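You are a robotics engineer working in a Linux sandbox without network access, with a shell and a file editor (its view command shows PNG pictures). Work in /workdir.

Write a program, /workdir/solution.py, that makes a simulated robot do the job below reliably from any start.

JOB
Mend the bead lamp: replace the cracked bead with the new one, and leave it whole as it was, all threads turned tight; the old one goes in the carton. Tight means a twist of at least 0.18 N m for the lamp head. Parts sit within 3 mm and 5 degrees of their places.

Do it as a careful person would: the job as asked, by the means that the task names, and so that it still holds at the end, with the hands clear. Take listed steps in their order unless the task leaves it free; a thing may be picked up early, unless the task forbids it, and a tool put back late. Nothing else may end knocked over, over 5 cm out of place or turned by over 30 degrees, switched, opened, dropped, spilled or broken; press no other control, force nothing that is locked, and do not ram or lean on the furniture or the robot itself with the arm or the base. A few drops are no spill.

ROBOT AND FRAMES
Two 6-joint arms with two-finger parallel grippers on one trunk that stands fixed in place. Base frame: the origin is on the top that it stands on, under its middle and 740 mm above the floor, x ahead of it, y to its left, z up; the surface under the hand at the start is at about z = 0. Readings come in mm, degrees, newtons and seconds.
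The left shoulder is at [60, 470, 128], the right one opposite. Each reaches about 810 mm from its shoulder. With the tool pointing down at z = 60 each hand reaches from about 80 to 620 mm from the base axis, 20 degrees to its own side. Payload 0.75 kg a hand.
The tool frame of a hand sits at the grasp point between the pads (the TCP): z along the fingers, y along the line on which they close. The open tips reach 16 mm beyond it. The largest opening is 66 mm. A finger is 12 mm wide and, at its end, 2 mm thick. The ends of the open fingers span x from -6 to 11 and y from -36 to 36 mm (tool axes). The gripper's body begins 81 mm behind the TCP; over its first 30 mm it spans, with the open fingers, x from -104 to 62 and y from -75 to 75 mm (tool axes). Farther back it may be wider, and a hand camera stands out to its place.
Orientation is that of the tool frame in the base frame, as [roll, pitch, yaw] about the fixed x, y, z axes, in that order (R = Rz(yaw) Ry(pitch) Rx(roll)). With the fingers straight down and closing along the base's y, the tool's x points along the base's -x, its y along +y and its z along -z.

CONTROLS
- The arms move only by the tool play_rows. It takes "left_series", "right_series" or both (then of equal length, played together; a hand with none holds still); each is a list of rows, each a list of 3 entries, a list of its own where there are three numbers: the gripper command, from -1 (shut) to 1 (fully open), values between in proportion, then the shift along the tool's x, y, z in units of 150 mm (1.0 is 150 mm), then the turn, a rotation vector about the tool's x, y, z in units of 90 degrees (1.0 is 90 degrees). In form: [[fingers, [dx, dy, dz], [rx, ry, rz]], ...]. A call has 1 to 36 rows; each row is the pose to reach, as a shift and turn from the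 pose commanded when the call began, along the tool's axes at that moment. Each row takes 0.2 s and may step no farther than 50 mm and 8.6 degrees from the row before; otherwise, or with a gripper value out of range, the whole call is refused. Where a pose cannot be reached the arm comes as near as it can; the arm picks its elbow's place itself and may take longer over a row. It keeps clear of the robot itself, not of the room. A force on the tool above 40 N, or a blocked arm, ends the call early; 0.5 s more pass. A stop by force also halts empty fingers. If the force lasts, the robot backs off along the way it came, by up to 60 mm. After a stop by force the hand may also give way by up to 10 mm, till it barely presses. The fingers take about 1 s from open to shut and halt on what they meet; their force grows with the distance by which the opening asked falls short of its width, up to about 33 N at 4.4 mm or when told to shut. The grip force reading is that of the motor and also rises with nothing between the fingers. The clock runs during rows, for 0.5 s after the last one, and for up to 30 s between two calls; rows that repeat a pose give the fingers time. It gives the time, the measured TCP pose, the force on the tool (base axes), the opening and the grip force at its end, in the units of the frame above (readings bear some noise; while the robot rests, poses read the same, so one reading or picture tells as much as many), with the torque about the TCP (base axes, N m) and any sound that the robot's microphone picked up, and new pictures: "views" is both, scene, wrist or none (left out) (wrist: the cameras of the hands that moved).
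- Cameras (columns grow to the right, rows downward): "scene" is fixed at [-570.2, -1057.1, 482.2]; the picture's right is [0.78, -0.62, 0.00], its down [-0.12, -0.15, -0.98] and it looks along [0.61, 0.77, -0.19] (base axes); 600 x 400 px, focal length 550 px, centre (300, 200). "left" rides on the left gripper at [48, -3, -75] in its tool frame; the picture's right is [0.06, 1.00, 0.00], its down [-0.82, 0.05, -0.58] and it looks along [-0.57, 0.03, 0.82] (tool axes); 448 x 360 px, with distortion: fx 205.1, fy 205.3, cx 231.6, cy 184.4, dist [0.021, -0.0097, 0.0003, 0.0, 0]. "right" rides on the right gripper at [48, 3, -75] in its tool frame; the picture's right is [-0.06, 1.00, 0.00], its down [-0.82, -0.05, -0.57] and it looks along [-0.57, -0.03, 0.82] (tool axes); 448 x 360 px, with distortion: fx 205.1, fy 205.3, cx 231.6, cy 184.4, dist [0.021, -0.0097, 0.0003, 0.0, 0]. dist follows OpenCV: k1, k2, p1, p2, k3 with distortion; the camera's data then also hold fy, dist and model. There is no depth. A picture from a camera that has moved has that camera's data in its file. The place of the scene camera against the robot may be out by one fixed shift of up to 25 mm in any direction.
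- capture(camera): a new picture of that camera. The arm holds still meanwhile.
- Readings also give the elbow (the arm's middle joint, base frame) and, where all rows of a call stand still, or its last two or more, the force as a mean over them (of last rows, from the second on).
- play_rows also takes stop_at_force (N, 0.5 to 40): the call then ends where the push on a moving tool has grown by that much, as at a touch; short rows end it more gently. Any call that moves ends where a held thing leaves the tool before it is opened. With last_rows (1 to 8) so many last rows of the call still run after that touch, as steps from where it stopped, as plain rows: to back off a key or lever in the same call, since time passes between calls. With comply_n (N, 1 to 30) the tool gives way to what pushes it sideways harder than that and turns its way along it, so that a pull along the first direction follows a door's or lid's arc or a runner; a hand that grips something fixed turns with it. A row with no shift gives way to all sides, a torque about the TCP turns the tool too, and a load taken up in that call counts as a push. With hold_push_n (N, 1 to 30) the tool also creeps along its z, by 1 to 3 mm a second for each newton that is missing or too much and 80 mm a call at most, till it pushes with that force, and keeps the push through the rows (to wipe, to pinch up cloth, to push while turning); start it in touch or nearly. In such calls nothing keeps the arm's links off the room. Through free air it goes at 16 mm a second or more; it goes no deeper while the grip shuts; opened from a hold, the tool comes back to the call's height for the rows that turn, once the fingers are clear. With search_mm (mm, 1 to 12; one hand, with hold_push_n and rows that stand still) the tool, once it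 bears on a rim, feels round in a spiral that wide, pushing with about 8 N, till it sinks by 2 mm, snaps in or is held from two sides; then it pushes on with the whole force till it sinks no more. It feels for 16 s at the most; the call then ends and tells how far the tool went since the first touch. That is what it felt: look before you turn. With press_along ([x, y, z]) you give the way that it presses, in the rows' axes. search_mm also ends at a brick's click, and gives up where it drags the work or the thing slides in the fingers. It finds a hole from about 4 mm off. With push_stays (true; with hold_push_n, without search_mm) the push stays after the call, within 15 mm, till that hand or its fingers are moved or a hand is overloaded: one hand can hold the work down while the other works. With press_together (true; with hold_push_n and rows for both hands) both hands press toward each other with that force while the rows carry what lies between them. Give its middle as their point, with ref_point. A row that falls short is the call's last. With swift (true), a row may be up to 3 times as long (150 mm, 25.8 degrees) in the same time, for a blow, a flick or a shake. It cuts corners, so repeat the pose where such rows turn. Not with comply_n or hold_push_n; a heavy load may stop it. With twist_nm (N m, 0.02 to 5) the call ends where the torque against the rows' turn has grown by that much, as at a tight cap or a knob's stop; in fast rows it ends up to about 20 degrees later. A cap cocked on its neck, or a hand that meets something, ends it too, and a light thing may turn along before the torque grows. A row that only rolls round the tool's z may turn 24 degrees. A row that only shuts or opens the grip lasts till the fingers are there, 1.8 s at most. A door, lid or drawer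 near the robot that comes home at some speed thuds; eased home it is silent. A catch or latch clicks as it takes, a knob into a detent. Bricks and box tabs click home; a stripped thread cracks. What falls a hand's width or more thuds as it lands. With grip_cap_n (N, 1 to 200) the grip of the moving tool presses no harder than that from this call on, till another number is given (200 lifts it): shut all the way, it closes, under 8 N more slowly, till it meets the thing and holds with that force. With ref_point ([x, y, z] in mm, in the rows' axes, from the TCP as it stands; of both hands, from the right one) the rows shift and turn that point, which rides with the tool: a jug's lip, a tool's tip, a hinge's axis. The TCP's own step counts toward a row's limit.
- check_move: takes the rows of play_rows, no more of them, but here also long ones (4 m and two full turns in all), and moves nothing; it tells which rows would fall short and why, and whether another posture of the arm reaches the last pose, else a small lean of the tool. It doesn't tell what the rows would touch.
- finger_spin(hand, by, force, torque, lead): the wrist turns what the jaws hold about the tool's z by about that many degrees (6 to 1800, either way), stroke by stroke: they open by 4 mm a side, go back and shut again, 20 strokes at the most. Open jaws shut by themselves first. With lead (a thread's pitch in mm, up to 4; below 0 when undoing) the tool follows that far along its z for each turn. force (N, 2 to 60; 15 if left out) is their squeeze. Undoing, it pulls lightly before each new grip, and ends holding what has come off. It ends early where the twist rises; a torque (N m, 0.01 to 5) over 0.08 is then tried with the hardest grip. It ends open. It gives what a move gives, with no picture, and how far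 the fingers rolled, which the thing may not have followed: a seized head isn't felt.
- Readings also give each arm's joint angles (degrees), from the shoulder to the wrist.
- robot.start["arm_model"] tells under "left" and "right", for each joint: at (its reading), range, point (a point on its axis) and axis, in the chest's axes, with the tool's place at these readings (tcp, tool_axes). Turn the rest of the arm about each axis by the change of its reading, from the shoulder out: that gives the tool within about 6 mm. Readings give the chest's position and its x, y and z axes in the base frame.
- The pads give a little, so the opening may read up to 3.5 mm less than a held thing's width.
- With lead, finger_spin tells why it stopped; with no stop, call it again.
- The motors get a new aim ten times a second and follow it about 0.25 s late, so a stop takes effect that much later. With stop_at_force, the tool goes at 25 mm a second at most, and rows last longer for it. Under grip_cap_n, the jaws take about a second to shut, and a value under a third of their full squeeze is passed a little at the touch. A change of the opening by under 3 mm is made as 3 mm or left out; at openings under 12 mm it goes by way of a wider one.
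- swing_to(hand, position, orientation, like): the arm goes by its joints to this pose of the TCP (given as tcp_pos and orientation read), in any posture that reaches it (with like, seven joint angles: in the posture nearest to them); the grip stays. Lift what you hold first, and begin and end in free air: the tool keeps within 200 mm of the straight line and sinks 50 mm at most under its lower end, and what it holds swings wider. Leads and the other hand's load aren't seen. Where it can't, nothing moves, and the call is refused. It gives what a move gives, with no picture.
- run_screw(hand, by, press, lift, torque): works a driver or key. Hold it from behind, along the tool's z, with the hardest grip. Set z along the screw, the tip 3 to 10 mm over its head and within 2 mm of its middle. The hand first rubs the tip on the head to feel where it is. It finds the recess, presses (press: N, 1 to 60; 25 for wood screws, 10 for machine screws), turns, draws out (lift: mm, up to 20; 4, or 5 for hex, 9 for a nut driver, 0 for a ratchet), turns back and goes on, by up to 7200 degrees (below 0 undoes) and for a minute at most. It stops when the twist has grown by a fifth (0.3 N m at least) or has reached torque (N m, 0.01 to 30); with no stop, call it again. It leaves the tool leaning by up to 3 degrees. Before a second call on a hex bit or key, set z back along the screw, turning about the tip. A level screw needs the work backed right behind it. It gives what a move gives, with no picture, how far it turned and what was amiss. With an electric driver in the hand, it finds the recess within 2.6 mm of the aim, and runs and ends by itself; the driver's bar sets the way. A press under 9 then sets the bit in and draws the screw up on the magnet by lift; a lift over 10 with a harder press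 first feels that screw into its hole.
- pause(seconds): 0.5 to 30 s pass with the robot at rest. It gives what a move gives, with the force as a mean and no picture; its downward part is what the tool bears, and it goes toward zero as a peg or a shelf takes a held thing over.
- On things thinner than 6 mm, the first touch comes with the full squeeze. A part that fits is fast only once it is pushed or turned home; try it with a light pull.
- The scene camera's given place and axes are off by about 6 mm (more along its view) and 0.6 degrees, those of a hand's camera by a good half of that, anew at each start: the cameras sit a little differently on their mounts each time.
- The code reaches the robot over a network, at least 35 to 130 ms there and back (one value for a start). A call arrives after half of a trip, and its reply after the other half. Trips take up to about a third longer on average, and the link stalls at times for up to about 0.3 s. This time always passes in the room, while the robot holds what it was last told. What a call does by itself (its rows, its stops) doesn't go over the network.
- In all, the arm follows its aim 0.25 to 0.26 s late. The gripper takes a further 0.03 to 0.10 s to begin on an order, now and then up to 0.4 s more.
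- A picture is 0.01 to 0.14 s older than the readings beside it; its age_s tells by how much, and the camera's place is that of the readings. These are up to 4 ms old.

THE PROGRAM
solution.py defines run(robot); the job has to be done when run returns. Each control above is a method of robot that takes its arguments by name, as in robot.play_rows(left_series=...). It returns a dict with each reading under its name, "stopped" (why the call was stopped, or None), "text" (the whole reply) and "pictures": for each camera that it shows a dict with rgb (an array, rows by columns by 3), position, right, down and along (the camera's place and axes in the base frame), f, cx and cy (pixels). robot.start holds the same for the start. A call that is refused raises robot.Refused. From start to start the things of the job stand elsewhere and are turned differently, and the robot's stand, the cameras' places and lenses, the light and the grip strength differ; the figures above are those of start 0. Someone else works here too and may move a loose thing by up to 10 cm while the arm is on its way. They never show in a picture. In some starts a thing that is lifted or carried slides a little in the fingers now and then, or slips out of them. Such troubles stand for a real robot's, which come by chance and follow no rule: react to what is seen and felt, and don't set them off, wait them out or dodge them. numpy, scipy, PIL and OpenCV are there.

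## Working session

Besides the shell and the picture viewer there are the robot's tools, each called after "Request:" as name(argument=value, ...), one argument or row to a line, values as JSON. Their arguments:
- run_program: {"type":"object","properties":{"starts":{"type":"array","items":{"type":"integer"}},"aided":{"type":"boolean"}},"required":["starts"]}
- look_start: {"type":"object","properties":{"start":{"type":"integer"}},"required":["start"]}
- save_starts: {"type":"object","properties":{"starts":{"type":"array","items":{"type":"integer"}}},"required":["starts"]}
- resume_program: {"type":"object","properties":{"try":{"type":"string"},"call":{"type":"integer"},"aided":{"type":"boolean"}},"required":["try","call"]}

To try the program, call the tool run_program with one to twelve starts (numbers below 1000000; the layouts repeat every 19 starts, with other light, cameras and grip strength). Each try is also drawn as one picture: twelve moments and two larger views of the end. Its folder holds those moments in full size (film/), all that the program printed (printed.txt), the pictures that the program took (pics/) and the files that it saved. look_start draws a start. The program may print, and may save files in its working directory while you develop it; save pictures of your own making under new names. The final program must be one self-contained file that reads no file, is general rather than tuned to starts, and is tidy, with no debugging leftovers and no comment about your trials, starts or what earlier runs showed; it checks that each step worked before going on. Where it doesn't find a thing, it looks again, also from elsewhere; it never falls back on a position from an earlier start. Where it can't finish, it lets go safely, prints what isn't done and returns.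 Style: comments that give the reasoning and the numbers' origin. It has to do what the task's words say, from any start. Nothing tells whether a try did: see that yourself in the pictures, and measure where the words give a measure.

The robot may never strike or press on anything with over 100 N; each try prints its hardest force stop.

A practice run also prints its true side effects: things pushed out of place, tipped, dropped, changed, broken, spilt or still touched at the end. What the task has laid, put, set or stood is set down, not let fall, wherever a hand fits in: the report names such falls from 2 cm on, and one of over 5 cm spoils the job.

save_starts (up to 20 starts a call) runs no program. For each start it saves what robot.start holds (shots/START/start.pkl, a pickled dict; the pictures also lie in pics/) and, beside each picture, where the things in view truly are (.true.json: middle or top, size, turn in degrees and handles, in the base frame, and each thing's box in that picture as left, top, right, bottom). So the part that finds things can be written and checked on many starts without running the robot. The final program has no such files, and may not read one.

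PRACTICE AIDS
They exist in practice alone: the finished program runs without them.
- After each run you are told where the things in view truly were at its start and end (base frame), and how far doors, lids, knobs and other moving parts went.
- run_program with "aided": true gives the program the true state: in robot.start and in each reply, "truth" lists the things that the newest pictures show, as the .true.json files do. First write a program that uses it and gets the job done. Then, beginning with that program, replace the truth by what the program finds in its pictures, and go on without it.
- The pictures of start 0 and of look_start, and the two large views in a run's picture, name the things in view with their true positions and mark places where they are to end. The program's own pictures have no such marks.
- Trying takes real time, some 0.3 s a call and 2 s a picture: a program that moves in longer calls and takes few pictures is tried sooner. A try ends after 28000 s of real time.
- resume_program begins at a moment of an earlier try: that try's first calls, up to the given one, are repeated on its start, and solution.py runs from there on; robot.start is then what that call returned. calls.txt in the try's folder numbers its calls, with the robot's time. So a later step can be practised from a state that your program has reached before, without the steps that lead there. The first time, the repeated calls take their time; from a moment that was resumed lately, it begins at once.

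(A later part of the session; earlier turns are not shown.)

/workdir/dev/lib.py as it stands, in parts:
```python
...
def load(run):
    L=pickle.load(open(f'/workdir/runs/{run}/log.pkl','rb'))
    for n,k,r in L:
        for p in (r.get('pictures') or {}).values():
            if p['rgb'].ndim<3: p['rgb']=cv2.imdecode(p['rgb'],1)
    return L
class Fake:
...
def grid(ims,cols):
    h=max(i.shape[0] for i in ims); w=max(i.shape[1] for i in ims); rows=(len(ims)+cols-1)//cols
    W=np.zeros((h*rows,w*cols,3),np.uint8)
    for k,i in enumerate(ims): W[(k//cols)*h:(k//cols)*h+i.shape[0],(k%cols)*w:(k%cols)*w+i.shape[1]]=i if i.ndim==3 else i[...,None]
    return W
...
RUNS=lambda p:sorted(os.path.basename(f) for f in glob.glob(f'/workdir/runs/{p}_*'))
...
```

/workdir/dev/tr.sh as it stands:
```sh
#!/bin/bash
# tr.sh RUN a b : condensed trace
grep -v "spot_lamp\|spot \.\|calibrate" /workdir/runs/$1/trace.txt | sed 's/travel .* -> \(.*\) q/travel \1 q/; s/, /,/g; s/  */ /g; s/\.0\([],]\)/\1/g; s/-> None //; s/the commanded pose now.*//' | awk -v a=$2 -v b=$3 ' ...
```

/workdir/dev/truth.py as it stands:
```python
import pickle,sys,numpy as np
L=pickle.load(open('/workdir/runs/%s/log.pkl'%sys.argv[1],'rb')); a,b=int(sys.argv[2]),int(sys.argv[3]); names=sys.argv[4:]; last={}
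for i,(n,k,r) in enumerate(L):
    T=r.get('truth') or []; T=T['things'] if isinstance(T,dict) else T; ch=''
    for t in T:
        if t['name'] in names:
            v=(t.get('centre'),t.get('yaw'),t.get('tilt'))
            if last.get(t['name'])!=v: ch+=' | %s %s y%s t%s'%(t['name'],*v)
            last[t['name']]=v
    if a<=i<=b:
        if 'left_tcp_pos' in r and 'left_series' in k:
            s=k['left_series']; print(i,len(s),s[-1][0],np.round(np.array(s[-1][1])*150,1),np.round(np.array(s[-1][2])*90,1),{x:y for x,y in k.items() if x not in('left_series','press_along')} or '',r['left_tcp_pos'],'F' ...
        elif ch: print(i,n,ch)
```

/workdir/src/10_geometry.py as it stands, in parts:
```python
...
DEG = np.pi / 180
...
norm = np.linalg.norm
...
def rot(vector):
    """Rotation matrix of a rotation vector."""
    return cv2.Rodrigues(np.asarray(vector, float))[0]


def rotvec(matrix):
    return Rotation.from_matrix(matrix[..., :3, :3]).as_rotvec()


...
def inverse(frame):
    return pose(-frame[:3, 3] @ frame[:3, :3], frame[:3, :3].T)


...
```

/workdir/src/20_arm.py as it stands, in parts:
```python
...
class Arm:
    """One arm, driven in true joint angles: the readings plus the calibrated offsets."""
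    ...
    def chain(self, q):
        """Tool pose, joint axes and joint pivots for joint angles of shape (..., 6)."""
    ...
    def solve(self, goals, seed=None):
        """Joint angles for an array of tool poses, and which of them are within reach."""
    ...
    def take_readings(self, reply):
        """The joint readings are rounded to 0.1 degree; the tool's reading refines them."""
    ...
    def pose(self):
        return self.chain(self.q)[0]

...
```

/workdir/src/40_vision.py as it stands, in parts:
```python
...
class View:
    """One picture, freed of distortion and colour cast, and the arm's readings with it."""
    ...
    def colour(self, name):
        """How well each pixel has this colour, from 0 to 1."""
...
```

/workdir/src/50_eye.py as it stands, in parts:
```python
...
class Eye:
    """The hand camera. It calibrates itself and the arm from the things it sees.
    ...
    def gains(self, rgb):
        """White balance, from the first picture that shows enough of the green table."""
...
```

```bash
cd /workdir; dev/tr.sh 009_start2 330 417; python3 dev/truth.py 009_start2 364 417 "lamp foot" "lamp head" | cut -c1-230
```

```text
[330 530] slide [321.3,622.6,72.4] -> True at [320.72,621.55,71.14] F [-0.3,0,-4.6]
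[331 530] measure_hold -> . [2.58,-0.05,7.31] ax [0.02,-0.01,-1] at [318.52,620.17,63.83] [326,623,62] t0
[331 530] >> thread
[331 530] >> enter
[335 541] travel [186.3,-4.6,209.9] q [75,29,51,1,101,0] at [185.51,-4.22,208.74]
[336 541] measure_hold -> . [2.15,-0.02,7.59] ax [0.03,0,-1] at [184.8,-2,201.2] [192,-2,198] t2
[337 542] slide [176.4,32.1,208.9] -> True at [177.07,31.39,203.29] F [2.8,-6.7,2]
[340 545] settle [176.4,32.1,204.9] 0.5 at [175.91,32.61,204.58]
[341 546] slide [176.4,32.1,198.9] -> True at [176.5,32.11,199.06] F [0.6,-3.6,2.2]
[343 549] press 188.89 -> False at [176.4,31.63,180.48] F [0.5,-1.9,0.6]
[344 551] slide [176.4,31.6,154.9] 14.0 -> True at [176.29,31.92,160.18] F [0,-0.9,0.3]
[346 554] press 140.89 -> True at [176.17,31.67,151.58] F [-1,2.2,3.6]
[348 557] slide [176.1,31.6,200.5] -> True at [176.6,31.03,200.5] F [-0.9,1.1,-2.7]
[349 557] seated . spindle 0.0 -> S(0.99 n81 [175.6,35,145.8] ax[0.008,-0.006,1]) [183,34,141] t0
[349 557] >> fetch lamp head
[349 557] >> find lamp head
[351 565] travel [205.5,603.5,104.2] q [-42,-26,139,0,67,1] at [206.54,601.97,104.72]
[352 565] >> pick_up lamp head False
[353 567] travel [198.3,599.9,85.4] q [-43,-25,143,0,62,-1] at [198.03,600.25,83.42]
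[354 567] track . lamp head -> True [198.44,599.75,26.3] [-0,-0.01,1] [205,602,29] t0
[355 570] slide [198.4,599.8,28.3] 14.0 -> True at [199.03,599.13,29.07] F [-0.1,0.2,2]
[356 570] track . lamp head -> True [199.18,599.98,26.32] [-0,-0.01,1] [205,602,29] t0
[356 570] settle [199.2,600,28.3] 1.2 at [199.03,599.13,29.07]
[358 573] shut_on lamp head [199.2,600,26.3] -> True w 39.4
[359 574] slide [198.7,598.9,73.5] -> True at [198.55,598.62,74.29] F [1.1,1.1,-5.4]
[360 574] measure_hold -> . [-0.79,0.06,1.92] ax [0.01,-0,-1] at [199.1,599.22,72.37] [205,601,75] t0
[360 574] >> thread
[360 574] >> enter
[362 583] travel [185.2,-1.4,217.6] q [75,28,50,0,102,0] at [183.93,-1.5,220.97]
[363 583] measure_hold -> . [-0.72,0.08,1.84] ax [0.01,-0.01,-1] at [184.18,-2.15,219.13] [191,-1,219] t1
[364 584] slide [176.2,35.3,215.2] -> True at [177.5,35.06,210.36] F [1.9,-7,1.2]
[367 587] settle [176.2,35.3,211.2] 0.5 at [175.6,35.79,215.81]
[368 588] slide [176.2,35.3,205.2] -> True at [176.57,35.52,205.94] F [-0.6,-0.5,0.9]
[370 591] press 195.24 -> False at [175.58,34.29,192.07] F [-0.6,-3.1,12.1]
[372 594] slide [177.3,35.2,245.5] -> True at [178.45,35.84,247.32] F [-2,6.2,-3.7]
[373 594] seated . lamp head 4.5 -> S(0.91 n128 [175.8,34.2,190.4] ax[-0,0.016,1]) [183,35,191] t0
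[373 594] >> tighten
[373 594] >> straddle lamp head .
[374 600] travel [175.8,34.1,245.5] q [75,20,61,0,100,160] at [173.92,32.45,240.48]
[378 603] settle [175.6,35.9,245.5] 1.5 at [176.48,36.39,243.86]
[379 605] slide [175.6,35.9,192.1] 14.0 -> True at [173.41,34.93,191.61] F [1.6,-6.3,1.5]
[380 605] seated . lamp head -> S(0.81 n190 [175.6,36.3,190] ax[-0.001,-0.012,1]) [183,35,191] t0
[383 608] settle [175.6,36.3,192] at [175.83,36.11,194.64]
[385 611] shut_on lamp head [175.6,36.3,190] -> True w 38.8
[386 618] roll 5.59 0.17 follow=True twist_nm=0.1 -> True q6 -159.12 M 0.05 z 193.25
[388 623] roll -5.57 0.38 -> True q6 159.14 M -0.04 z 192.67
[389 623] seated . lamp head -> S(0.81 n186 [175.7,36.3,188.6] ax[-0.001,-0.011,1]) [183,35,189] t0
[392 626] settle [175.7,36.3,190.6] at [176.39,36.91,190.58]
[394 628] shut_on lamp head [175.7,36.3,188.6] -> True w 39.4
[395 635] roll 5.59 0.17 follow=True twist_nm=0.1 -> True q6 -159.55 M 0.04 z 189.9
[397 640] roll -5.59 0.38 -> True q6 159.42 M -0.01 z 190.33
[398 640] seated . lamp head -> S(0.81 n189 [173.9,35.6,187.4] ax[0.001,-0.011,1]) [181,34,188] t0
[401 643] settle [173.9,35.6,189.4] at [173.63,35.85,191.57]
[403 645] shut_on lamp head [173.9,35.6,187.4] -> True w 39.1
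[404 653] roll 5.59 0.17 follow=True twist_nm=0.1 -> True q6 -159.44 M 0.03 z 190.67
[406 658] roll -5.58 0.38 -> True q6 159.33 M 0.02 z 190.29
[407 658] seated . lamp head -> S(0.83 n186 [172.2,36.1,186] ax[-0.001,-0.013,1]) [179,35,187] t0
[410 660] settle [172.2,36.1,188] at [170.82,36.62,188.33]
[412 663] shut_on lamp head [172.2,36.1,186] -> True w 39.1
[413 667] STOP: stopped in row 15 (left hand): the torque grew by the amount asked; the commanded pose is now the measured one
[413 667] roll 5.59 0.17 follow=True twist_nm=0.1 -> False q6 26.36 M -0.16 z 187.73
[415 670] roll -2.32 0.38 -> True q6 159.49 M -0.03 z 187.73
[416 670] seated . lamp head [175,38,186] t0
[416 670] !! tighten the fingers did not get hold of the lamp head
[416 670] >> recover
[417 671] >> tighten
[417 671] >> straddle lamp head .
[417 671] !! travel the hand has no clear way to where it has to go
[417 671] !! straddle the hand has no clear way to where it has to go
[417 671] !! tighten the hand has no clear way to where it has to go
[417 671] >> recover
364 3 -1.0 [40.   7.  -2.3] [ 0.1 -0.9  0.2]  [182.5, 28.8, 210.6] F [1.9, -7.0, 1.2] M 0.01 w 39.4  | lamp head [185.0, 36.0, 209.0] y-48.0 t1
365 1 -1.0 [ 0.7 -4.7 -1. ] [ 0.1 -0.6  0.7]  [180.5, 28.6, 211.5] F [1.6, -6.5, 2.0] M -0.01 w 39.4  | lamp head [183.0, 35.0, 210.0] y-48.0 t1
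366 1 -1.0 [0.3 4.3 0. ] [ 0.1 -0.1 -1.3]  [181.4, 29.4, 211.6] F [1.7, -7.7, 1.9] M -0.01 w 39.4  | lamp head [183.0, 36.0, 210.0] y-48.0 t1
367 1 -1.0 [-3.2 -2.9  7. ] [-0.4  1.3  1.1]  [180.6, 29.6, 216.1] F [-1.5, 5.7, -3.3] M -0.01 w 39.4  | lamp head [182.0, 36.0, 215.0] y-48.0 t1
368 2 -1.0 [ 0.8  3.3 15.4] [-0.   0.8 -0.4]  [181.6, 29.2, 206.3] F [-0.6, -0.5, 0.9] M 0.01 w 39.4  | lamp head [184.0, 36.0, 205.0] y-48.0 t1
369 5 -1.0 [0. 0. 0.] [0. 0. 0.] {'hold_push_n': 3.0} [181.3, 28.0, 197.0] F [-1.0, -2.9, 1.7] M 0.01 w 39.4  | lamp head [183.0, 35.0, 195.0] y-48.0 t1
370 5 -1.0 [0. 0. 0.] [0. 0. 0.] {'hold_push_n': 3.0} [180.6, 28.0, 192.4] F [-0.6, -3.1, 12.1] M 0.02 w 39.4  | lamp head [183.0, 35.0, 191.0] y-48.0 t0
371 1 1.0 [0. 0. 0.] [0. 0. 0.]  [182.4, 28.9, 190.7] F [0.4, -1.6, 2.1] M 0.0 w 66.0 
372 4 1.0 [ -1.6   0.8 -59.8] [ 0.  -0.4 -0.7]  [183.4, 29.7, 247.6] F [-2.0, 6.2, -3.7] M -0.02 w 66.0 
374 29 1.0 [ 2.6 -6.4 -5.4] [   2.5   -0.6 -159.7]  [178.8, 26.3, 240.8] F [2.5, -6.1, 2.4] M -0.01 w 66.0 
376 1 1.0 [-6.3 -4.3 -5. ] [-0.  -0.2 -0.1]  [182.6, 30.0, 245.9] F [1.7, -7.5, 1.9] M -0.01 w 66.0 
377 1 1.0 [6.3 3.8 6.9] [-0.2 -0.7  0. ]  [179.2, 30.1, 248.9] F [-1.6, 5.1, -3.2] M 0.0 w 66.0 
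378 1 1.0 [-1.4 -3.5  7.8] [-0.4 -0.4  0.1]  [181.4, 30.3, 244.2] F [0.9, -1.3, 2.3] M 0.06 w 66.0 
379 4 1.0 [-1.   5.2 40.1] [0.4 1.4 0.1] {'stop_at_force': 14.0} [178.4, 28.6, 192.0] F [1.6, -6.3, 1.5] M -0.04 w 66.0 
381 1 1.0 [-3.  -6.4 -0.4] [0.7 0.2 0.2]  [183.0, 31.0, 192.3] F [1.2, -6.3, 1.4] M 0.0 w 66.0 
382 1 1.0 [5.  4.8 6.8] [-0.3 -1.   0.2]  [180.0, 30.0, 192.7] F [-0.5, 4.8, -2.7] M -0.01 w 66.0 
383 1 1.0 [-0.9 -2.9  0.4] [-0.5  0.  -0.8]  [180.9, 29.8, 195.1] F [-1.4, 5.0, -2.6] M 0.03 w 66.0 
384 1 -1.0 [0. 0. 0.] [0. 0. 0.]  [180.5, 28.9, 194.9] F [-2.1, 2.6, 2.2] M -0.06 w 38.8  | lamp head [183.0, 35.0, 191.0] y-47.0 t0
385 2 -1.0 [0. 0. 0.] [0. 0. 0.]  [180.5, 28.9, 194.9] F [-1.0, 1.4, 1.1] M -0.01 w 38.8 
386 32 -1.0 [0.  0.  1.3] [  0.   0. 320.] {'twist_nm': 0.1} [180.4, 28.9, 193.7] F [-0.9, 0.8, 4.1] M 0.05 w 38.8  | lamp head [183.0, 35.0, 189.0] y-7.0 t0
387 1 1.0 [0. 0. 0.] [0. 0. 0.]  [180.7, 28.9, 193.7] F [-1.3, 3.1, -1.0] M 0.0 w 66.0 
388 15 1.0 [-0. -0. -0.] [  -0.    -0.  -319.4]  [181.7, 28.9, 193.1] F [-0.9, 2.5, -1.3] M -0.04 w 66.0 
390 1 1.0 [-2.9  4.2 -4.9] [ 0.6  0.7 -0.2]  [179.3, 30.2, 188.6] F [2.6, -6.6, 2.0] M -0.03 w 66.0 
391 1 1.0 [ 0.9 -4.4 -7. ] [-0.1  0.8  0.1]  [181.1, 30.7, 190.7] F [-0.5, 1.0, -2.4] M 0.03 w 66.0 
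392 1 1.0 [ 1.9  0.4 11.5] [-0.7 -1.4  0.1]  [181.4, 30.6, 191.0] F [-1.6, 3.3, -1.0] M 0.01 w 66.0 
393 1 -1.0 [0. 0. 0.] [0. 0. 0.]  [180.5, 30.3, 191.1] F [-1.7, 5.4, -0.2] M 0.02 w 39.4 
394 2 -1.0 [0. 0. 0.] [0. 0. 0.]  [180.5, 30.2, 191.1] F [-3.2, 5.6, -0.3] M 0.02 w 39.4 
395 32 -1.0 [0.  0.  1.3] [  0.   0. 320.] {'twist_nm': 0.1} [177.9, 29.4, 190.2] F [-2.2, 1.8, 3.5] M 0.04 w 39.4  | lamp foot [181.0, 34.0, 85.0] y-85.0 t0 | lamp head [181.0, 34.0, 188.0] y34.0 t0
396 1 1.0 [0. 0. 0.] [0. 0. 0.]  [180.9, 29.1, 190.1] F [-1.2, 1.1, 0.5] M 0.05 w 66.0  | lamp head [181.0, 34.0, 188.0] y33.0 t0
397 15 1.0 [-0. -0. -0.] [  -0.    -0.  -320.3]  [181.4, 28.7, 190.7] F [0.0, -1.2, -0.1] M -0.01 w 66.0 
399 1 1.0 [-2.4  5.8 -6.2] [ 1.   0.8 -0.3]  [177.9, 29.6, 187.5] F [2.2, -6.2, 1.8] M 0.0 w 66.0 
400 1 1.0 [ 2.2 -4.1  4.8] [-0.8 -1.   0.5]  [179.5, 29.8, 191.3] F [-1.1, 3.8, -2.7] M 0.02 w 66.0 
401 1 1.0 [0.4 0.3 1.4] [-0.2 -0.2 -0. ]  [178.6, 29.5, 192.0] F [-0.4, 5.2, -2.6] M 0.0 w 66.0 
402 1 -1.0 [0. 0. 0.] [0. 0. 0.]  [179.1, 29.5, 192.2] F [-0.2, 1.4, 2.3] M -0.01 w 39.1 
403 2 -1.0 [0. 0. 0.] [0. 0. 0.]  [179.1, 29.5, 192.2] F [-0.9, 2.5, 2.8] M 0.01 w 39.1 
404 32 -1.0 [0.  0.  1.3] [  0.   0. 320.] {'twist_nm': 0.1} [176.7, 29.5, 191.0] F [-3.3, 6.2, 1.8] M 0.03 w 39.1  | lamp foot [179.0, 35.0, 85.0] y-86.0 t0 | lamp head [179.0, 35.0, 187.0] y74.0 t0
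405 1 1.0 [0. 0. 0.] [0. 0. 0.]  [178.5, 28.0, 191.0] F [0.2, -1.5, 0.9] M -0.01 w 66.0  | lamp head [179.0, 35.0, 187.0] y73.0 t0
406 15 1.0 [-0. -0. -0.] [  -0.    -0.  -319.8]  [179.7, 28.6, 190.7] F [0.3, -1.0, -0.3] M 0.02 w 66.0 
408 1 1.0 [-2.9  5.6 -4.8] [ 0.8  1.  -0.4]  [175.6, 29.7, 185.0] F [2.0, -7.4, 1.4] M 0.0 w 66.0 
409 1 1.0 [ 0.7 -4.6 -8.1] [-0.1  0.9  0.5]  [177.9, 29.6, 189.7] F [0.9, -0.9, -1.0] M 0.03 w 66.0 
410 1 1.0 [-0.5  4.6  5.6] [-0.2 -0.4 -0. ]  [175.8, 30.2, 188.8] F [2.8, -5.6, 2.3] M -0.02 w 66.0 
411 1 -1.0 [0. 0. 0.] [0. 0. 0.]  [177.3, 30.7, 188.6] F [2.8, -1.4, -1.4] M -0.02 w 39.1  | lamp head [179.0, 35.0, 187.0] y76.0 t0
412 2 -1.0 [0. 0. 0.] [0. 0. 0.]  [177.3, 30.7, 188.6] F [2.2, -2.3, -1.6] M -0.02 w 39.1 
413 32 -1.0 [0.  0.  1.3] [  0.   0. 320.] {'twist_nm': 0.1} [173.9, 30.1, 188.2] F [-0.2, 1.6, 5.9] M -0.16 w 39.1  | lamp foot [175.0, 38.0, 85.0] y-92.0 t0 | lamp head [175.0, 38.0, 186.0] y-58.0 t0
414 1 1.0 [0. 0. 0.] [0. 0. 0.]  [174.0, 30.2, 188.1] F [-0.2, -1.9, 1.7] M 0.02 w 66.0 
415 7 1.0 [-0. -0. -0.] [  -0.    -0.  -132.6]  [174.0, 30.3, 188.2] F [0.0, 1.3, -1.4] M -0.03 w 66.0 
417 1 1.0 [0. 0. 0.] [0. 0. 0.]  [174.0, 30.3, 188.3] F [-0.5, 2.2, -1.2] M -0.01 w 66.0 
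```

```bash
cd /workdir; cat > /tmp/fr.py <<'E'
exec(open('/workdir/dev/lib.py').read())
import matplotlib; matplotlib.use('Agg')
E
python3 -c "import matplotlib; print(matplotlib.__version__)"; cat > /tmp/fr.py <<'E'
exec(open('/workdir/dev/lib.py').read())
def track(run):
    L=pickle.load(open(f'/workdir/runs/{run}/log.pkl','rb')); a=Arm(Fake(L[0][2]),'left'); out=[]
    cmd=a.pose; seg=0; qc=a.read
    for i,(n,k,r) in enumerate(L):
        if 'left_series' not in k or 'refused' in r: continue
        before=a.read; a.take_readings(r); s=k['left_series']
        P=[cmd@pose(np.array(x[1])*150,rot(np.array(x[2])*90*DEG)) for x in s]; Q=[qc]
        for p in P: Q.append(a.solve([p],Q[-1])[0][0])
        cmd=P[-1]; qc=Q[-1]; known=True
        if r['stopped'] or 'hold_push_n' in k: seg+=1; cmd=a.pose; qc=a.read; known=False
        tool,axes,piv=a.chain(a.read); tau=np.cross(axes,(tool[:3,3]-piv)/1000)@a.force+axes@a.torque
        out.append(dict(i=i,seg=seg,q=a.read,before=before,qc=qc,Q=np.array(Q),tau=tau,w=a.width,n=len(s),known=known,k=k,F=a.force,tool=tool,piv=piv,axes=axes))
    return out
if __name__=='__main__':
  for run in RUNS('009'):
    D=track(run); pickle.dump(D,open('/tmp/fr_%s.pkl'%run,'wb'))
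    print(run)
    for j in range(6):
        X=[];Y=[]
        for a,b in zip(D,D[1:]):
            if a['seg']==b['seg'] and b['known']:
                lev=lambda d:np.array([np.cross(d['axes'][j],(p-d['piv'][j])/1000)[2] for p in (d['piv'][2],d['piv'][4],d['tool'][:3,3])])
                X.append([b['tau'][j]-a['tau'][j],*(lev(b)-lev(a))]); Y.append(((b['qc']-b['q'])-(a['qc']-a['q']))[j]/DEG)
        X=np.array(X);Y=np.array(Y); c=np.linalg.lstsq(X,Y,rcond=1e-3)[0]; c1=np.linalg.lstsq(X[:,:1],Y,rcond=None)[0]
        print(j,'coef',np.round(c,3),'rms',np.round([Y.std(),(Y-X@c).std(),(Y-X[:,:1]@c1).std()],3),'tau pct',np.round(np.percentile([d['tau'][j] for d in D],[3,15,50,85,97]),2))
E
python3 /tmp/fr.py
```

```text
009_start0
0 coef [-0.18  0.    0.    0.  ] rms [0.32 0.31 0.31] tau pct [-0.74 -0.26 -0.02  0.21  0.37]
1 coef [-0.29 -8.64 -0.2   7.6 ] rms [1.01 0.9  0.96] tau pct [-2.51 -0.84 -0.01  0.63  1.23]
2 coef [-0.26 -0.    5.98 -0.53] rms [0.53 0.33 0.34] tau pct [-2.08 -1.25 -0.12  1.22  1.71]
3 coef [-0.   -0.    0.    1.32] rms [0.26 0.26 0.26] tau pct [-0.38 -0.15 -0.01  0.14  0.24]
4 coef [0.08 4.95 0.   4.86] rms [0.38 0.31 0.36] tau pct [-0.99 -0.64  0.04  0.71  1.02]
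5 coef [-0.98  1.24  0.    0.  ] rms [0.37 0.37 0.37] tau pct [-0.04 -0.02 -0.    0.02  0.05]
009_start2
0 coef [-0.24  0.    0.    0.  ] rms [0.33 0.32 0.32] tau pct [-0.51 -0.3   0.01  0.29  0.58]
1 coef [ -0.03 -11.52   7.25   2.45] rms [0.86 0.83 0.86] tau pct [-2.45 -0.75 -0.    0.91  1.4 ]
2 coef [-0.26  0.    8.41  0.31] rms [0.61 0.4  0.42] tau pct [-2.13 -1.56 -0.19  1.15  2.13]
3 coef [-0.01 -0.   -0.    5.57] rms [0.24 0.23 0.24] tau pct [-0.26 -0.14 -0.01  0.12  0.25]
4 coef [0.13 7.16 0.   4.2 ] rms [0.39 0.35 0.37] tau pct [-1.43 -0.89 -0.04  0.76  1.38]
5 coef [-3.74  0.66  0.    0.  ] rms [0.39 0.37 0.37] tau pct [-0.04 -0.03  0.    0.02  0.05]
009_start6
0 coef [-0.22  0.    0.    0.  ] rms [0.33 0.32 0.32] tau pct [-0.43 -0.18  0.02  0.23  0.42]
1 coef [ -0.13 -22.39  21.75  -3.69] rms [0.95 0.89 0.94] tau pct [-2.03 -0.62  0.09  0.66  1.21]
2 coef [-0.3   0.    5.41  0.12] rms [0.58 0.32 0.33] tau pct [-1.82 -1.31 -0.22  1.35  1.85]
3 coef [-0.28 -0.    0.   -9.35] rms [0.25 0.24 0.24] tau pct [-0.24 -0.13 -0.    0.13  0.23]
4 coef [0.08 6.35 0.   9.89] rms [0.39 0.34 0.39] tau pct [-1.1  -0.75 -0.09  0.74  1.05]
5 coef [-0.33  9.26 -0.    0.  ] rms [0.36 0.36 0.36] tau pct [-0.04 -0.03  0.    0.03  0.05]Traceback (most recent call last):
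  File "<string>", line 1, in <module>
    import matplotlib; print(matplotlib.__version__)
    ^^^^^^^^^^^^^^^^^
ModuleNotFoundError: No module named 'matplotlib'
```

```bash
cd /workdir; cat > /tmp/fr2.py <<'E'
import pickle,numpy as np
np.set_printoptions(precision=2,suppress=True,linewidth=220)
DEG=np.pi/180
D=pickle.load(open('/tmp/fr_009_start2.pkl','rb'))
for d in D[:48]:
    print('%3d s%d n%2d'%(d['i'],d['seg'],d['n']),'|'.join('%7.2f %6.2f %5.2f %5.2f'%((d['q']-d['before'])[j]/DEG,(d['Q'][-1]-d['Q'][-2])[j]/DEG,(d['qc']-d['q'])[j]/DEG,d['tau'][j]) for j in (0,1,2,4)), '%4.0f'%np.hypot(d['tool'][0,3]-60,d['tool'][1,3]-470))
E
python3 /tmp/fr2.py
```

```text
  2 s0 n 8    0.19   0.00 -0.19 -0.06| -31.32  -1.33 -0.44  0.25|  34.29   1.46  0.24 -0.85|  -3.26  -0.13 -0.05 -0.52  229
  3 s0 n16 -124.75  -2.50  1.32 -0.01|  -5.24  -0.14 -1.40  0.39|  -2.09  -0.04 -1.19  0.63|   7.01   0.14  0.59 -0.13  189
  5 s0 n11   49.17   1.41  2.16 -0.09|   0.42   0.01  0.31  0.23|  -0.65   0.01 -0.75  1.10|   0.73   0.00  0.13  0.22  189
  7 s0 n11   50.72   1.41  1.06  0.04|  -0.67   0.01 -0.05  0.13|   0.68   0.01 -0.19 -0.73|  -1.02  -0.04  0.12 -0.55  189
  9 s0 n11   49.96   1.38 -1.25  0.15|   1.16  -0.01  0.55 -0.25|  -1.34   0.00 -0.07 -0.41|   0.99   0.00  0.14 -0.05  192
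 11 s0 n11   -3.55  -0.07 -0.53 -0.08|  46.39   1.30  0.82  0.47| -41.19  -1.17 -0.91  1.82|  -5.12  -0.14 -0.14  1.62  441
 13 s0 n22    5.82   0.07 -0.18 -0.03|  17.00   0.19 -0.79 -0.52| -30.06  -0.34  1.90 -0.36|  11.11   0.12 -1.07 -0.13  486
 15 s0 n23   -1.99  -0.00 -0.53  0.13| -46.75  -0.56 -0.93  0.17|  75.52   0.90  0.19 -1.45| -53.88  -0.65 -0.29 -1.01  399
 17 s0 n 7  -11.59  -0.61 -0.39  0.32|  31.66   1.69  0.40  0.55| -45.91  -2.43 -0.12  1.68|  38.95   2.08  0.11  1.26  460
 19 s0 n23    8.16   0.10 -0.09  0.31|   8.42   0.10  0.20 -0.81| -16.96  -0.21 -0.21 -0.99|   9.03   0.11  0.13 -0.63  476
 21 s0 n23    3.02   0.00 -0.20  0.17|  -5.91  -0.08 -1.62 -0.75|  14.85   0.18  0.29 -1.99|  -8.53  -0.10 -0.29 -1.51  469
 23 s0 n 1   -0.39  -0.59 -0.40 -0.08|  -0.20  -0.36 -1.77  0.77|  -0.60  -1.20 -0.31  0.04|  -0.00  -0.01 -0.30 -0.39  469
 24 s0 n 1    0.36   0.71 -0.05 -0.04|  -0.30  -0.14 -1.61 -0.55|   0.53   1.15  0.31 -1.84|  -0.24   0.01 -0.05 -1.48  468
 25 s0 n 3   -0.03   0.01 -0.50  0.40|  -2.12  -0.37 -1.97 -0.75|  10.82   2.19  0.94 -2.13|  -8.19  -1.78 -0.67 -1.45  469
 27 s0 n 1   -0.04  -0.00 -0.46  0.06|  -0.32  -0.32 -1.97  0.04|   0.58   0.48  0.85 -1.80|  -0.56  -0.52 -0.63 -1.57  468
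 28 s0 n 1   -0.09   0.00 -0.37 -0.05|  -0.28   0.00 -1.69  0.57|   0.38   0.00  0.47 -0.53|  -0.34   0.00 -0.29 -0.80  468
 29 s0 n 2    0.02   0.00 -0.38  0.29|  -0.07   0.00 -1.63  0.16|   0.05   0.00  0.42 -0.70|  -0.04   0.00 -0.25 -0.80  468
 30 s0 n 1   -0.00   0.00 -0.38  0.46|  -0.02   0.00 -1.61  0.14|  -0.00   0.00  0.43 -0.65|   0.02   0.00 -0.27 -0.65  468
 31 s0 n 1    0.00   0.00 -0.38  0.32|  -0.01   0.00 -1.60 -0.14|  -0.02   0.00  0.45 -0.92|   0.02   0.00 -0.29 -0.73  468
 32 s0 n 3   -0.05  -0.01 -0.35 -0.30|   1.78   0.72  0.55  0.84| -11.08  -2.76 -0.61  2.08|   8.66   2.05  0.32  1.54  466
 33 s0 n 1    0.47   0.52 -0.30 -0.23|   0.81   1.21  0.95  0.57|  -0.48  -1.02 -1.15  1.97|   0.34   0.71  0.70  1.60  468
 35 s0 n 1   -0.51  -0.75 -0.55 -0.26|   0.89   0.60  0.66  0.75|  -1.27  -0.85 -0.72  1.80|   0.97   0.50  0.23  1.33  469
 36 s0 n 1    0.15   0.61 -0.09 -0.26|   0.05  -1.78 -1.17 -0.07|  -0.08   1.35  0.71 -0.44|  -0.09  -0.99 -0.67 -0.36  469
 37 s0 n 3    0.24   0.01 -0.30  0.25|  -2.72  -0.45 -1.35 -1.11|  12.52   2.30  0.28 -2.52|  -9.85  -1.90 -0.23 -1.58  470
 39 s0 n 1   -0.53  -0.64 -0.41  0.11|  -0.04  -0.18 -1.50  0.95|  -0.71  -1.45 -0.46  1.00|   0.61   1.07  0.23  0.28  470
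 40 s0 n 1    0.47   0.79 -0.09 -0.21|  -0.16  -0.14 -1.47 -0.06|   0.45   1.03  0.12 -0.93|   0.01   0.01  0.22 -0.85  468
 41 s0 n 1   -0.12  -0.58 -0.55 -0.22|  -0.10   0.00 -1.37  0.92|  -0.06  -1.20 -1.03  0.56|  -0.45  -0.54  0.13  0.04  470
 42 s0 n 1   -0.07   0.00 -0.48  0.40|  -0.07   0.00 -1.30 -0.35|  -0.22   0.00 -0.80  0.24|  -0.22   0.00  0.35  0.36  471
 43 s0 n 2   -0.01   0.00 -0.47  0.19|  -0.02   0.00 -1.28  0.07|  -0.05   0.00 -0.75  0.44|  -0.00   0.00  0.35  0.31  471
 44 s0 n 4   -0.01  -0.01 -0.51 -0.32|   5.02   1.10  0.33  1.94| -19.80  -3.35 -0.62  2.53|  15.02   2.26  0.24  1.56  469
 46 s0 n10   19.75   0.65 -0.95 -0.05| -39.14  -1.33 -0.96  0.25|  41.07   1.41  0.33 -0.86|  -2.40  -0.09 -0.55 -0.63  280
 47 s0 n10   -1.01   0.01 -0.22  0.19|   2.00   0.06  0.72 -0.07|  47.54   1.56  0.24 -0.29| -49.79  -1.63 -0.30 -0.03  285
 49 s0 n 3    0.63   0.11  0.10 -0.11|   3.10   0.76  0.84  0.05|   3.78   0.74  0.07 -0.24|  -6.57  -1.40 -0.11 -0.06  283
 50 s1 n 5    0.04   0.00  0.00 -0.37|   0.34   0.00  0.00 -3.74|   0.36   0.00  0.00 -2.69|  -0.79   0.00  0.00  0.51  283
 51 s2 n 5    0.20   0.00  0.00 -0.12|   0.04   0.00  0.00 -0.29|  -0.06   0.00  0.00  0.03|   0.51   0.00  0.00  0.20  281
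 52 s2 n 1   -0.03   0.00  0.03  0.12|  -0.00   0.00  0.00  0.15|  -0.00   0.00  0.00  0.72|  -0.01   0.00  0.01  0.35  281
 53 s2 n 3   -0.05   0.00  0.08  0.26|  -4.48  -0.81 -1.14  0.68|  -4.28  -0.99 -0.85  0.68|   8.35   1.80  0.54 -0.11  281
 55 s2 n 6   -0.17   0.00  0.26  0.00|  -4.91  -0.33 -1.24  0.56| -14.17  -0.92 -0.68  0.84|  19.08   1.25  0.48  0.02  282
 56 s2 n 9  -18.71  -0.78 -0.38  0.02|  32.74   1.34  0.20  0.41| -51.66  -2.13 -1.06  1.75|  20.30   0.83  0.52  1.24  440
 58 s2 n23    1.91  -0.00 -0.14 -0.18|  12.81   0.15 -0.61  1.46| -20.77  -0.24  0.35  2.40|   7.73   0.09 -0.22  1.72  485
 60 s2 n23   -2.04   0.00 -0.20  0.39| -39.06  -0.47 -1.64 -0.30|  60.90   0.73  0.55 -1.62| -46.78  -0.57 -0.61 -0.85  398
 62 s2 n 7  -11.61  -0.63 -0.38 -0.19|  29.68   1.57 -0.45  0.89| -42.00  -2.23 -0.18  2.00|  36.72   1.99  0.46  1.24  460
 64 s2 n23    8.18   0.10  0.05 -0.37|   6.36   0.07 -0.77  1.07| -13.97  -0.16  0.68  2.13|   8.41   0.09 -0.45  1.51  475
 66 s2 n 9    3.21   0.11 -0.12  0.23|  -4.43  -0.18 -2.44 -0.22|  12.36   0.44  1.01 -1.74|  -7.86  -0.29 -0.69 -1.41  466
 68 s2 n 1   -0.34  -0.64 -0.42 -0.12|  -0.48  -0.62 -2.59 -0.17|   0.25   0.12  0.88 -1.49|  -0.15  -0.00 -0.54 -1.27  465
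 69 s2 n 1    0.33   0.60 -0.14  0.23|  -0.11  -0.14 -2.62  0.87|  -0.46  -1.01  0.33  0.42|   0.46   0.62 -0.38 -0.14  465
 70 s2 n 1   -0.42  -0.62 -0.34  0.41|  -0.34   0.02 -2.26 -0.18|   0.65   1.20  0.89 -1.42|  -0.70  -0.82 -0.50 -1.14  465
 71 s2 n 4    0.45  -0.00 -0.16 -0.19|  -0.79   0.01 -2.36 -0.64|  12.52   1.43  1.00 -1.92| -11.21  -1.41 -0.69 -1.16  465
```

```bash
cd /workdir; cat > /tmp/fr3.py <<'E'
exec(open('/workdir/dev/lib.py').read())
for run in RUNS('009'):
    D=pickle.load(open('/tmp/fr_%s.pkl'%run,'rb'))
    L=pickle.load(open(f'/workdir/runs/{run}/log.pkl','rb'))
    def feats(d):
        Jv=np.cross(d['axes'],(d['tool'][:3,3]-d['piv'])/1000).T; F=d['F']; M=np.array(L[d['i']][2]['left_wrist_torque'])
        return Jv,d['axes'].T,F,M
    P=[(a,b) for a,b in zip(D,D[1:]) if a['seg']==b['seg'] and b['known'] and norm(a['tool'][:3,3]-b['tool'][:3,3])<60 and abs(b['q']-a['q'])[5]<.3 and a['w']>60 and b['w']>60]
    lead=lambda d:(d['qc']-d['q'])/DEG
    print(run,len(P))
    # forward: dF = pinv(Jv^T) K dlead
    for name in ('pinvJv','full','first3'):
        X=[];Y=[]
        for a,b in P:
            def G(d):
                Jv,Jw,F,M=feats(d)
                if name=='pinvJv': return np.linalg.pinv(Jv.T)
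                if name=='full': return np.linalg.inv(np.vstack([Jv,Jw]).T)[:3]
                return np.c_[np.linalg.inv(Jv[:,:3].T),np.zeros((3,3))]
            X.append(G(b)*(lead(b)-lead(a))); Y.append(b['F']-a['F'])
        X=np.vstack(X);Y=np.concatenate(Y); c=np.linalg.lstsq(X,Y,rcond=None)[0]
        print(name,c,'rms',Y.std(),(Y-X@c).reshape(-1,3).std(0))
    # picture pose against last reading
    a=Arm(Fake(L[0][2]),'left'); p=L[0][2]['pictures']['left']; cam=lambda p:pose(p['position'],rot(rotvec(np.transpose([p['right'],p['down'],p['along']]))))
    mount=inverse(a.pose)@cam(p); E=[]
    for n,k,r in L[1:]:
        if 'left_tcp_pos' in r: a.take_readings(r)
        if n=='capture':
            e=inverse(a.pose)@cam(r['pictures']['left'])@inverse(mount); E.append([norm(e[:3,3]),norm(rotvec(e))/DEG])
    print('picture vs reading',np.percentile(E,[50,90,100],axis=0).T, r['pictures']['left']['position'] if 0 else '')
print({k:v for k,v in L[1][2]['pictures']['left'].items() if k!='rgb'} if L[1][0]=='capture' else [ {k:v for k,v in r['pictures']['left'].items() if k!='rgb'} for n,k,r in L if n=='capture'][0])
E
python3 /tmp/fr3.py
```

```text
009_start0 86
pinvJv [  -0.35   -0.65   -3.78   -0.04   -1.18 -826.73] rms 3.292045267846441 [1.69 1.91 2.11]
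full [-0.31 -0.68 -1.36  1.19 -0.34  0.04] rms 3.292045267846441 [1.11 1.56 1.85]
first3 [-0.28 -0.5  -1.76  0.    0.    0.  ] rms 3.292045267846441 [1.5  1.82 2.92]
picture vs reading [[1.04 2.01 2.3 ]
 [0.08 0.14 0.35]] 
009_start2 103
pinvJv [  -0.77   -0.74   -4.22   -0.33   -1.66 -787.37] rms 3.602503380004963 [1.46 2.54 2.25]
full [-0.62 -0.57 -1.07 -0.95  0.5   0.13] rms 3.602503380004963 [1.1  2.58 2.19]
first3 [-0.58 -0.53 -1.58  0.    0.    0.  ] rms 3.602503380004963 [1.24 2.68 2.91]
picture vs reading [[1.   1.63 2.23]
 [0.06 0.16 0.52]] 
009_start6 107
pinvJv [ -0.8   -0.66  -3.85  -1.3   -1.42 345.78] rms 3.5334347111980327 [1.08 2.22 2.  ]
full [-0.5  -0.26 -0.79 -0.93  0.2   0.03] rms 3.5334347111980327 [1.5  3.25 2.38]
first3 [-0.49 -0.41 -1.42  0.    0.    0.  ] rms 3.5334347111980327 [1.17 2.53 3.  ]
picture vs reading [[0.74 1.16 1.52]
 [0.07 0.12 0.52]] 
{'position': array([100. , 604.3, 423.5]), 'right': array([-0.98,  0.2 ,  0.  ]), 'down': array([0.16, 0.8 , 0.57]), 'along': array([ 0.11,  0.56, -0.82]), 'f': 205.1, 'cx': 231.6, 'cy': 184.4, 'fy': 205.3, 'dist': array([ 0.02, -0.01,  0.  ,  0.  ,  0.  ]), 'model': 'radial', 'age_s': 0.03}
```

```bash
cd /workdir; cat > /tmp/fr4.py <<'E'
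exec(open('/workdir/dev/lib.py').read())
run='009_start2'
L=pickle.load(open(f'/workdir/runs/{run}/log.pkl','rb'))
a=Arm(Fake(L[0][2]),'left'); p=L[0][2]['pictures']['left']; cam=lambda p:pose(p['position'],rot(rotvec(np.transpose([p['right'],p['down'],p['along']]))))
mount=inverse(a.pose)@cam(p); c=0
print(p['right'].tolist())
for i,(n,k,r) in enumerate(L):
    if 'left_tcp_pos' in r: b=a.read; a.take_readings(r); rows=len(k.get('left_series',[]))
    if n=='capture':
        T=cam(r['pictures']['left'])@inverse(mount); q=a.solve([T],a.read)[0][0]; c+=1
        if c<34: print(i,rows,'moved',np.round((a.read-b)/DEG,1),'then',(q-a.read)/DEG,T[:3,3]-a.pose[:3,3],r['pictures']['left']['age_s'])
print(L[50][2]['text']); print(L[51][2]['text'])
E
python3 /tmp/fr4.py
```

```text
[-0.0592, 0.9982, 0.007]
4 16 moved [-124.8   -5.2   -2.1   -0.1    7.   -49.6] then [-0.22  0.26 -0.23 -0.01  0.04 -0.17] [-0.43  1.31  0.22] 0.112
6 11 moved [49.2  0.4 -0.7 -0.   0.7 -1.1] then [-0.05  0.14 -0.13  0.02  0.01 -0.06] [0.59 0.39 0.13] 0.103
8 11 moved [50.7 -0.7  0.7 -0.4 -1.   0.9] then [ 0.09  0.   -0.08 -0.03  0.06  0.04] [-0.18 -0.14  0.35] 0.127
10 11 moved [50.   1.2 -1.3  0.3  1.  -0.6] then [ 0.29  0.02 -0.03 -0.02  0.01  0.29] [-0.86 -0.32  0.06] 0.118
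12 11 moved [ -3.5  46.4 -41.2   0.3  -5.1   0.9] then [ 0.1   0.09 -0.17 -0.03 -0.01  0.17] [-0.47 -0.79  0.15] 0.115
14 22 moved [  5.8  17.  -30.1  -1.4  11.1 122. ] then [-0.03 -0.36  0.67  0.01 -0.28 -0.02] [0.08 0.51 0.08] 0.124
16 23 moved [  -2.   -46.8   75.5    0.1  -53.9 -120.7] then [ 0.19 -0.1  -0.   -0.13  0.03  0.2 ] [-0.99  0.08  0.72] 0.106
18 7 moved [-11.6  31.7 -45.9   0.8  39.  -11.7] then [ 0.1  -0.03  0.04 -0.03 -0.03  0.08] [-0.65 -0.25  0.04] 0.114
20 23 moved [   8.2    8.4  -17.    -0.8    9.  -111.8] then [ 0.13 -0.6   0.98  0.03 -0.41  0.13] [-1.54  0.92  0.31] 0.102
22 23 moved [  3.   -5.9  14.9   0.3  -8.5 123.1] then [ 0.1  -0.03 -0.01  0.    0.    0.07] [-0.77 -0.16  0.28] 0.099
26 3 moved [-0.  -2.1 10.8 -0.2 -8.2 -0.2] then [ 0.08  0.02 -0.1  -0.02  0.01  0.02] [-0.47 -0.38  0.4 ] 0.112
34 1 moved [ 0.5  0.8 -0.5 -0.6  0.3 -0.5] then [ 0.12  0.11 -0.23 -0.04  0.1   0.11] [-0.7  -0.54  0.25] 0.122
38 3 moved [ 0.2 -2.7 12.5 -0.4 -9.9  0.3] then [ 0.09  0.   -0.01  0.01 -0.08  0.32] [-0.65 -0.47  0.02] 0.102
45 4 moved [ -0.    5.  -19.8   0.1  15.    0. ] then [ 0.08  0.14 -0.31 -0.05  0.13  0.06] [-0.37 -0.49  0.34] 0.122
48 10 moved [ -1.    2.   47.5   0.4 -49.8  -1.4] then [ 0.22  0.05  0.01 -0.07 -0.12  0.28] [-0.92 -0.25 -0.31] 0.111
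54 3 moved [-0.  -4.5 -4.3 -0.1  8.4  0.4] then [ 0.27  0.01 -0.14 -0.06  0.06  0.28] [-1.18 -0.51  0.63] 0.12
57 9 moved [-18.7  32.7 -51.7  -0.1  20.3  -1.4] then [ 0.1   0.17 -0.31  0.03  0.1   0.12] [-0.68 -0.98  0.26] 0.107
59 23 moved [  1.9  12.8 -20.8   0.2   7.7 122.2] then [-0.04 -0.17  0.26 -0.01 -0.1  -0.02] [0.25 0.58 0.15] 0.098
61 23 moved [  -2.   -39.1   60.9   -0.5  -46.8 -121.7] then [ 0.19 -0.11  0.06 -0.13 -0.    0.22] [-1.    0.16  0.36] 0.1
63 7 moved [-11.6  29.7 -42.    1.1  36.7 -12.3] then [ 0.13  0.02 -0.05 -0.    0.    0.14] [-0.85 -0.61  0.09] 0.128
65 23 moved [   8.2    6.4  -14.    -1.     8.4 -111.5] then [ 0.14 -0.47  0.78  0.02 -0.31  0.12] [-1.62  0.99 -0.02] 0.117
67 9 moved [  3.2  -4.4  12.4   0.4  -7.9 -36.9] then [ 0.04 -0.48  0.82  0.04 -0.35  0.06] [-0.88  1.6  -0.34] 0.128
72 4 moved [  0.5  -0.8  12.5  -0.4 -11.2  -0.2] then [ 0.06 -0.33  0.55  0.03 -0.22  0.05] [-0.96  1.31 -0.2 ] 0.123
81 15 moved [   0.    -0.1    0.     0.1   -0.3 -319.5] then [ 0.06 -0.37  0.55  0.05 -0.23 -0.27] [-0.98  1.3   0.1 ] 0.123
90 15 moved [  -0.1   -0.    -0.1   -0.2    0.1 -318.9] then [ 0.08 -0.39  0.65  0.05 -0.27 -0.21] [-1.28  1.51 -0.3 ] 0.099
99 15 moved [  -0.    -0.1   -0.2   -0.1    0.2 -319.1] then [ 0.08 -0.36  0.5   0.01 -0.18 -0.18] [-0.99  1.28  0.27] 0.121
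107 2 moved [ 0.2 -0.  -1.5  0.2  1.1  0.4] then [-0.01 -0.36  0.49  0.01 -0.2  -0.02] [-0.27  1.37  0.28] 0.111
109 2 moved [ 0.1  0.1 -2.1 -0.   2.1  0.1] then [-0.03 -0.32  0.51  0.07 -0.19 -0.03] [-0.4   1.37 -0.17] 0.1
112 17 moved [-118.1    3.4   27.6   -0.   -28.9 -157.1] then [-0.27  0.17 -0.12 -0.02 -0.02 -0.23] [-0.2   1.19 -0.05] 0.114
119 4 moved [ 0.  -9.1 -6.8 -0.  15.9 -0.1] then [-0.09  0.11 -0.19 -0.04  0.1  -0.08] [0.2  0.8  0.51] 0.118
122 10 moved [  0.2  42.6 -50.5  -0.    7.    0.1] then [ 0.09 -0.02  0.01  0.03 -0.03  0.14] [-0.82 -0.27  0.11] 0.115
125 4 moved [-0.3  0.1  9.4  0.1 -9.6 -0.3] then [ 0.12  0.01 -0.02 -0.01 -0.04  0.16] [-0.85 -0.47  0.01] 0.118
132 4 moved [-0.  -0.6 -9.3  0.  10.   0.1] then [ 0.08  0.   -0.05  0.02  0.02  0.09] [-0.64 -0.3   0.27] 0.098
clock: 81.3
left_tcp_pos: [40.4, 188.0, 66.1]
left_orientation: [179.6, 2.9, 88.4]
left_wrist_force: [1.4, 2.2, 14.4]
left_mean force: [0.32, 0.56, 7.15]
left_wrist_torque: [0.2, 0.08, 0.02]
left_width: 21.1
left_grasp_force: 26.9
left_joint angles: [94.4, -6.7, 0.0, 130.6, -0.7, 53.3, 3.1]
left_elbow: [58.1, 446.0, 433.2]
right_tcp_pos: [295.9, -471.7, 331.2]
right_orientation: [179.5, 0.5, 179.7]
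right_wrist_force: [1.0, -1.0, 0.2]
right_mean force: [0.45, -0.07, 0.14]
right_wrist_torque: [-0.02, 0.0, 0.05]
right_width: 66.0
right_grasp_force: 0.0
right_joint angles: [-0.8, -20.3, 0.0, 90.6, 0.5, 109.2, -0.5]
right_elbow: [12.0, -468.9, 430.0]
left joints allow a turn about the tool's z of: [170.0, -170.0]
chest position: [-0.1, -0.0, 127.9]
chest axes: [[1.0, 0.0, 0.0], [0.0, 1.0, 0.0001], [0.0, -0.0001, 1.0]]
clock: 83.0
left_tcp_pos: [40.3, 189.4, 66.1]
left_orientation: [179.4, 2.4, 88.6]
left_wrist_force: [0.6, 0.9, 1.3]
left_mean force: [0.75, 0.83, 2.42]
left_wrist_torque: [0.04, 0.24, -0.03]
left_width: 21.1
left_grasp_force: 27.4
left_joint angles: [94.6, -6.7, 0.0, 130.6, -1.0, 53.8, 3.7]
left_elbow: [58.1, 446.0, 433.2]
right_tcp_pos: [295.8, -471.7, 331.2]
right_orientation: [179.5, 0.5, 179.7]
right_wrist_force: [0.1, 0.3, -0.2]
right_mean force: [0.56, 0.14, 0.02]
right_wrist_torque: [-0.03, 0.02, -0.03]
right_width: 66.0
right_grasp_force: 0.0
right_joint angles: [-0.8, -20.3, 0.0, 90.6, 0.5, 109.2, -0.5]
right_elbow: [12.0, -468.9, 430.0]
left joints allow a turn about the tool's z of: [170.0, -170.0]
chest position: [-0.1, -0.0, 127.9]
chest axes: [[1.0, 0.0, 0.0], [0.0, 1.0, 0.0], [0.0, 0.0, 1.0]]
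```

```bash
cd /workdir; cat > dev/jumps.py <<'E'
import pickle,sys,numpy as np
for run in sys.argv[1:]:
    L=pickle.load(open('/workdir/runs/%s/log.pkl'%run,'rb')); last={}; w=66; print(run); held=0
    for i,(n,k,r) in enumerate(L):
        T=r.get('truth') or []; T=T['things'] if isinstance(T,dict) else T
        w=r.get('left_width',w)
        if 'left_tcp_pos' in r: tcp=np.array(r['left_tcp_pos'])
        for t in T:
            if not t.get('centre'): continue
            c=np.array(t['centre']); inhand=w<62 and np.linalg.norm(c-tcp)<45
            p=last.get(t['name'])
            if p is not None and not inhand and not p[1] and np.linalg.norm(c-p[0])>7: print('  ',p[2],'->',i,t['name'],p[0],c,'tcp',tcp,'w',w)
            last[t['name']]=(c,inhand,i)
E
python3 dev/jumps.py 009_start0 009_start2 009_start6 006_start0 005_start0; dev/tr.sh 009_start6 368 410; grep "spot \." runs/009_start6/trace.txt | tail -18 | cut -c1-150
```

```text
009_start0
   230 -> 231 bead [377. 708.  26.] [363. 705.  26.] tcp [365.6 714.8  78.7] w 66.0
   311 -> 312 bead [362. 731.  26.] [351. 718.  26.] tcp [353.6 728.9  75.8] w 65.5
009_start2
   286 -> 287 pink disc [448. 623.   9.] [395. 632.   9.] tcp [448.4 628.7  52.3] w 65.6
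009_start6
   301 -> 302 pink disc [424. 659.   9.] [398. 669.   9.] tcp [427.9 659.8  94.5] w 65.8
   302 -> 303 pink disc [398. 669.   9.] [364. 682.   9.] tcp [405.3 667.8  52.3] w 65.8
006_start0
005_start0
[371 530] press 189.52 -> False at [209.19,113.8,187.31] F [1.9,-3.7,2.7]
[372 532] slide [209.2,113.8,155.5] 14.0 -> True at [209.53,113.38,156.55] F [2.1,-4.9,4]
[376 538] press 141.52 -> True at [209.57,113.55,151.73] F [0.1,-1.7,3.1]
[378 541] slide [209.4,114,200.5] -> True at [209.4,114.48,199.68] F [-0.7,0.2,-2.6]
[379 541] seated . spindle 0.0 -> S(1.00 n81 [208.7,116.5,145.3] ax[-0.003,-0.013,1]) [217,126,141] t0
[379 541] >> fetch lamp head
[379 541] >> find lamp head
[380 543] travel [139.9,258.2,103] q [69,-21,135,0,65,-0] at [140.11,257.97,105.63]
[382 546] travel [119.2,303.8,279.8] q [70,-34,111,-0,103,1] at [119.57,305.4,279.53]
[384 548] travel [109.2,286.4,350] q [75,-26,92,-0,115,0] at [108.79,284.1,348.72]
[386 550] travel [232.2,389.6,350] q [25,-27,92,0,115,-0] at [229.74,390.91,351.41]
[388 554] travel [172.9,159.8,330] q [69,-12,85,-0,92,-0] at [178.16,158.76,328.52]
[390 557] travel [312.8,257.8,330] q [40,-13,86,0,93,0] at [311.75,258.64,327.25]
[392 560] travel [2.7,144.9,330] q [101,-13,85,-1,92,-0] at [3.27,145.04,332.31]
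[394 566] travel [232.2,550.2,350] q [-25,-27,92,-0,115,-0] at [228.72,550.33,349.6]
[396 569] travel [388.7,441.1,330] q [5,-12,85,0,93,-0] at [389.93,442.64,329.16]
[398 573] travel [109.2,653.4,350] q [-75,-27,92,1,115,-0] at [109.36,651.61,348.54]
[400 576] travel [345.8,634.9,330] q [-30,-13,86,-0,92,-0] at [345.57,636.38,328.6]
[402 579] travel [199.5,769,330] q [-65,-13,85,0,93,-0] at [199.06,767.92,333.47]
[404 582] travel [2.7,794.9,330] q [-100,-12,86,-0,92,0] at [2.78,797.98,324.8]
[405 582] !! find the lamp head was not found
[405 582] !! fetch the lamp head was not found
[405 582] >> recover
[406 583] >> fetch lamp head
[406 583] >> find lamp head
[407 585] travel [109.2,653.4,350] q [-74,-27,92,-0,115,0] at [110.77,650.7,352.24]
[409 588] travel [232.2,550.2,350] q [-25,-26,92,-0,115,-0] at [233.81,552.42,347.33]
[583 838]    spot . lamp head -> None -
[585 841]    spot . lamp head -> None -
[587 844]    spot . lamp head -> None -
[589 847]    spot . lamp head -> None -
[591 850]    spot . lamp head -> None -
[593 852]    spot . lamp head -> None -
[595 855]    spot . lamp head -> None -
[598 858]    spot . lamp head -> None -
[600 862]    spot . lamp head -> None -
[602 865]    spot . lamp head -> None [141.0, 270.0, 29.0] t0
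[604 868]    spot . lamp head -> None [141.0, 270.0, 29.0] t0
[606 871]    spot . lamp head -> None -
[608 873]    spot . lamp head -> None -
[610 876]    spot . lamp head -> None -
[612 878]    spot . lamp head -> None -
[614 882]    spot . lamp head -> None -
[616 884]    spot . lamp head -> None -
[618 887]    spot . lamp head -> None -
```

```bash
cd /workdir; cat > /tmp/v1.py <<'E'
exec(open('/workdir/dev/lib.py').read())
L=load('009_start6')
ims=[]
for i in (381,383):
    p=L[i][2]['pictures']['left']; im=np.ascontiguousarray(p['rgb'][:,:,::-1]); cv2.putText(im,str(i),(4,14),0,.5,(255,255,255),1); ims.append(im)
    eye=Eye(Fake(L[0][2]),Arm(Fake(L[0][2]),'left')); eye.gains(cv2.GaussianBlur(L[4][2]['pictures']['left']['rgb'].astype(np.float32)/255,(0,0),.6)); v=View(p,eye)
    ims.append((v.colour('white')*255).astype(np.uint8)); ims.append((v.colour('brass')*255).astype(np.uint8))
cv2.imwrite('/tmp/a.png',grid(ims,3))
E
python3 /tmp/v1.py
```

```text
(no output)
```

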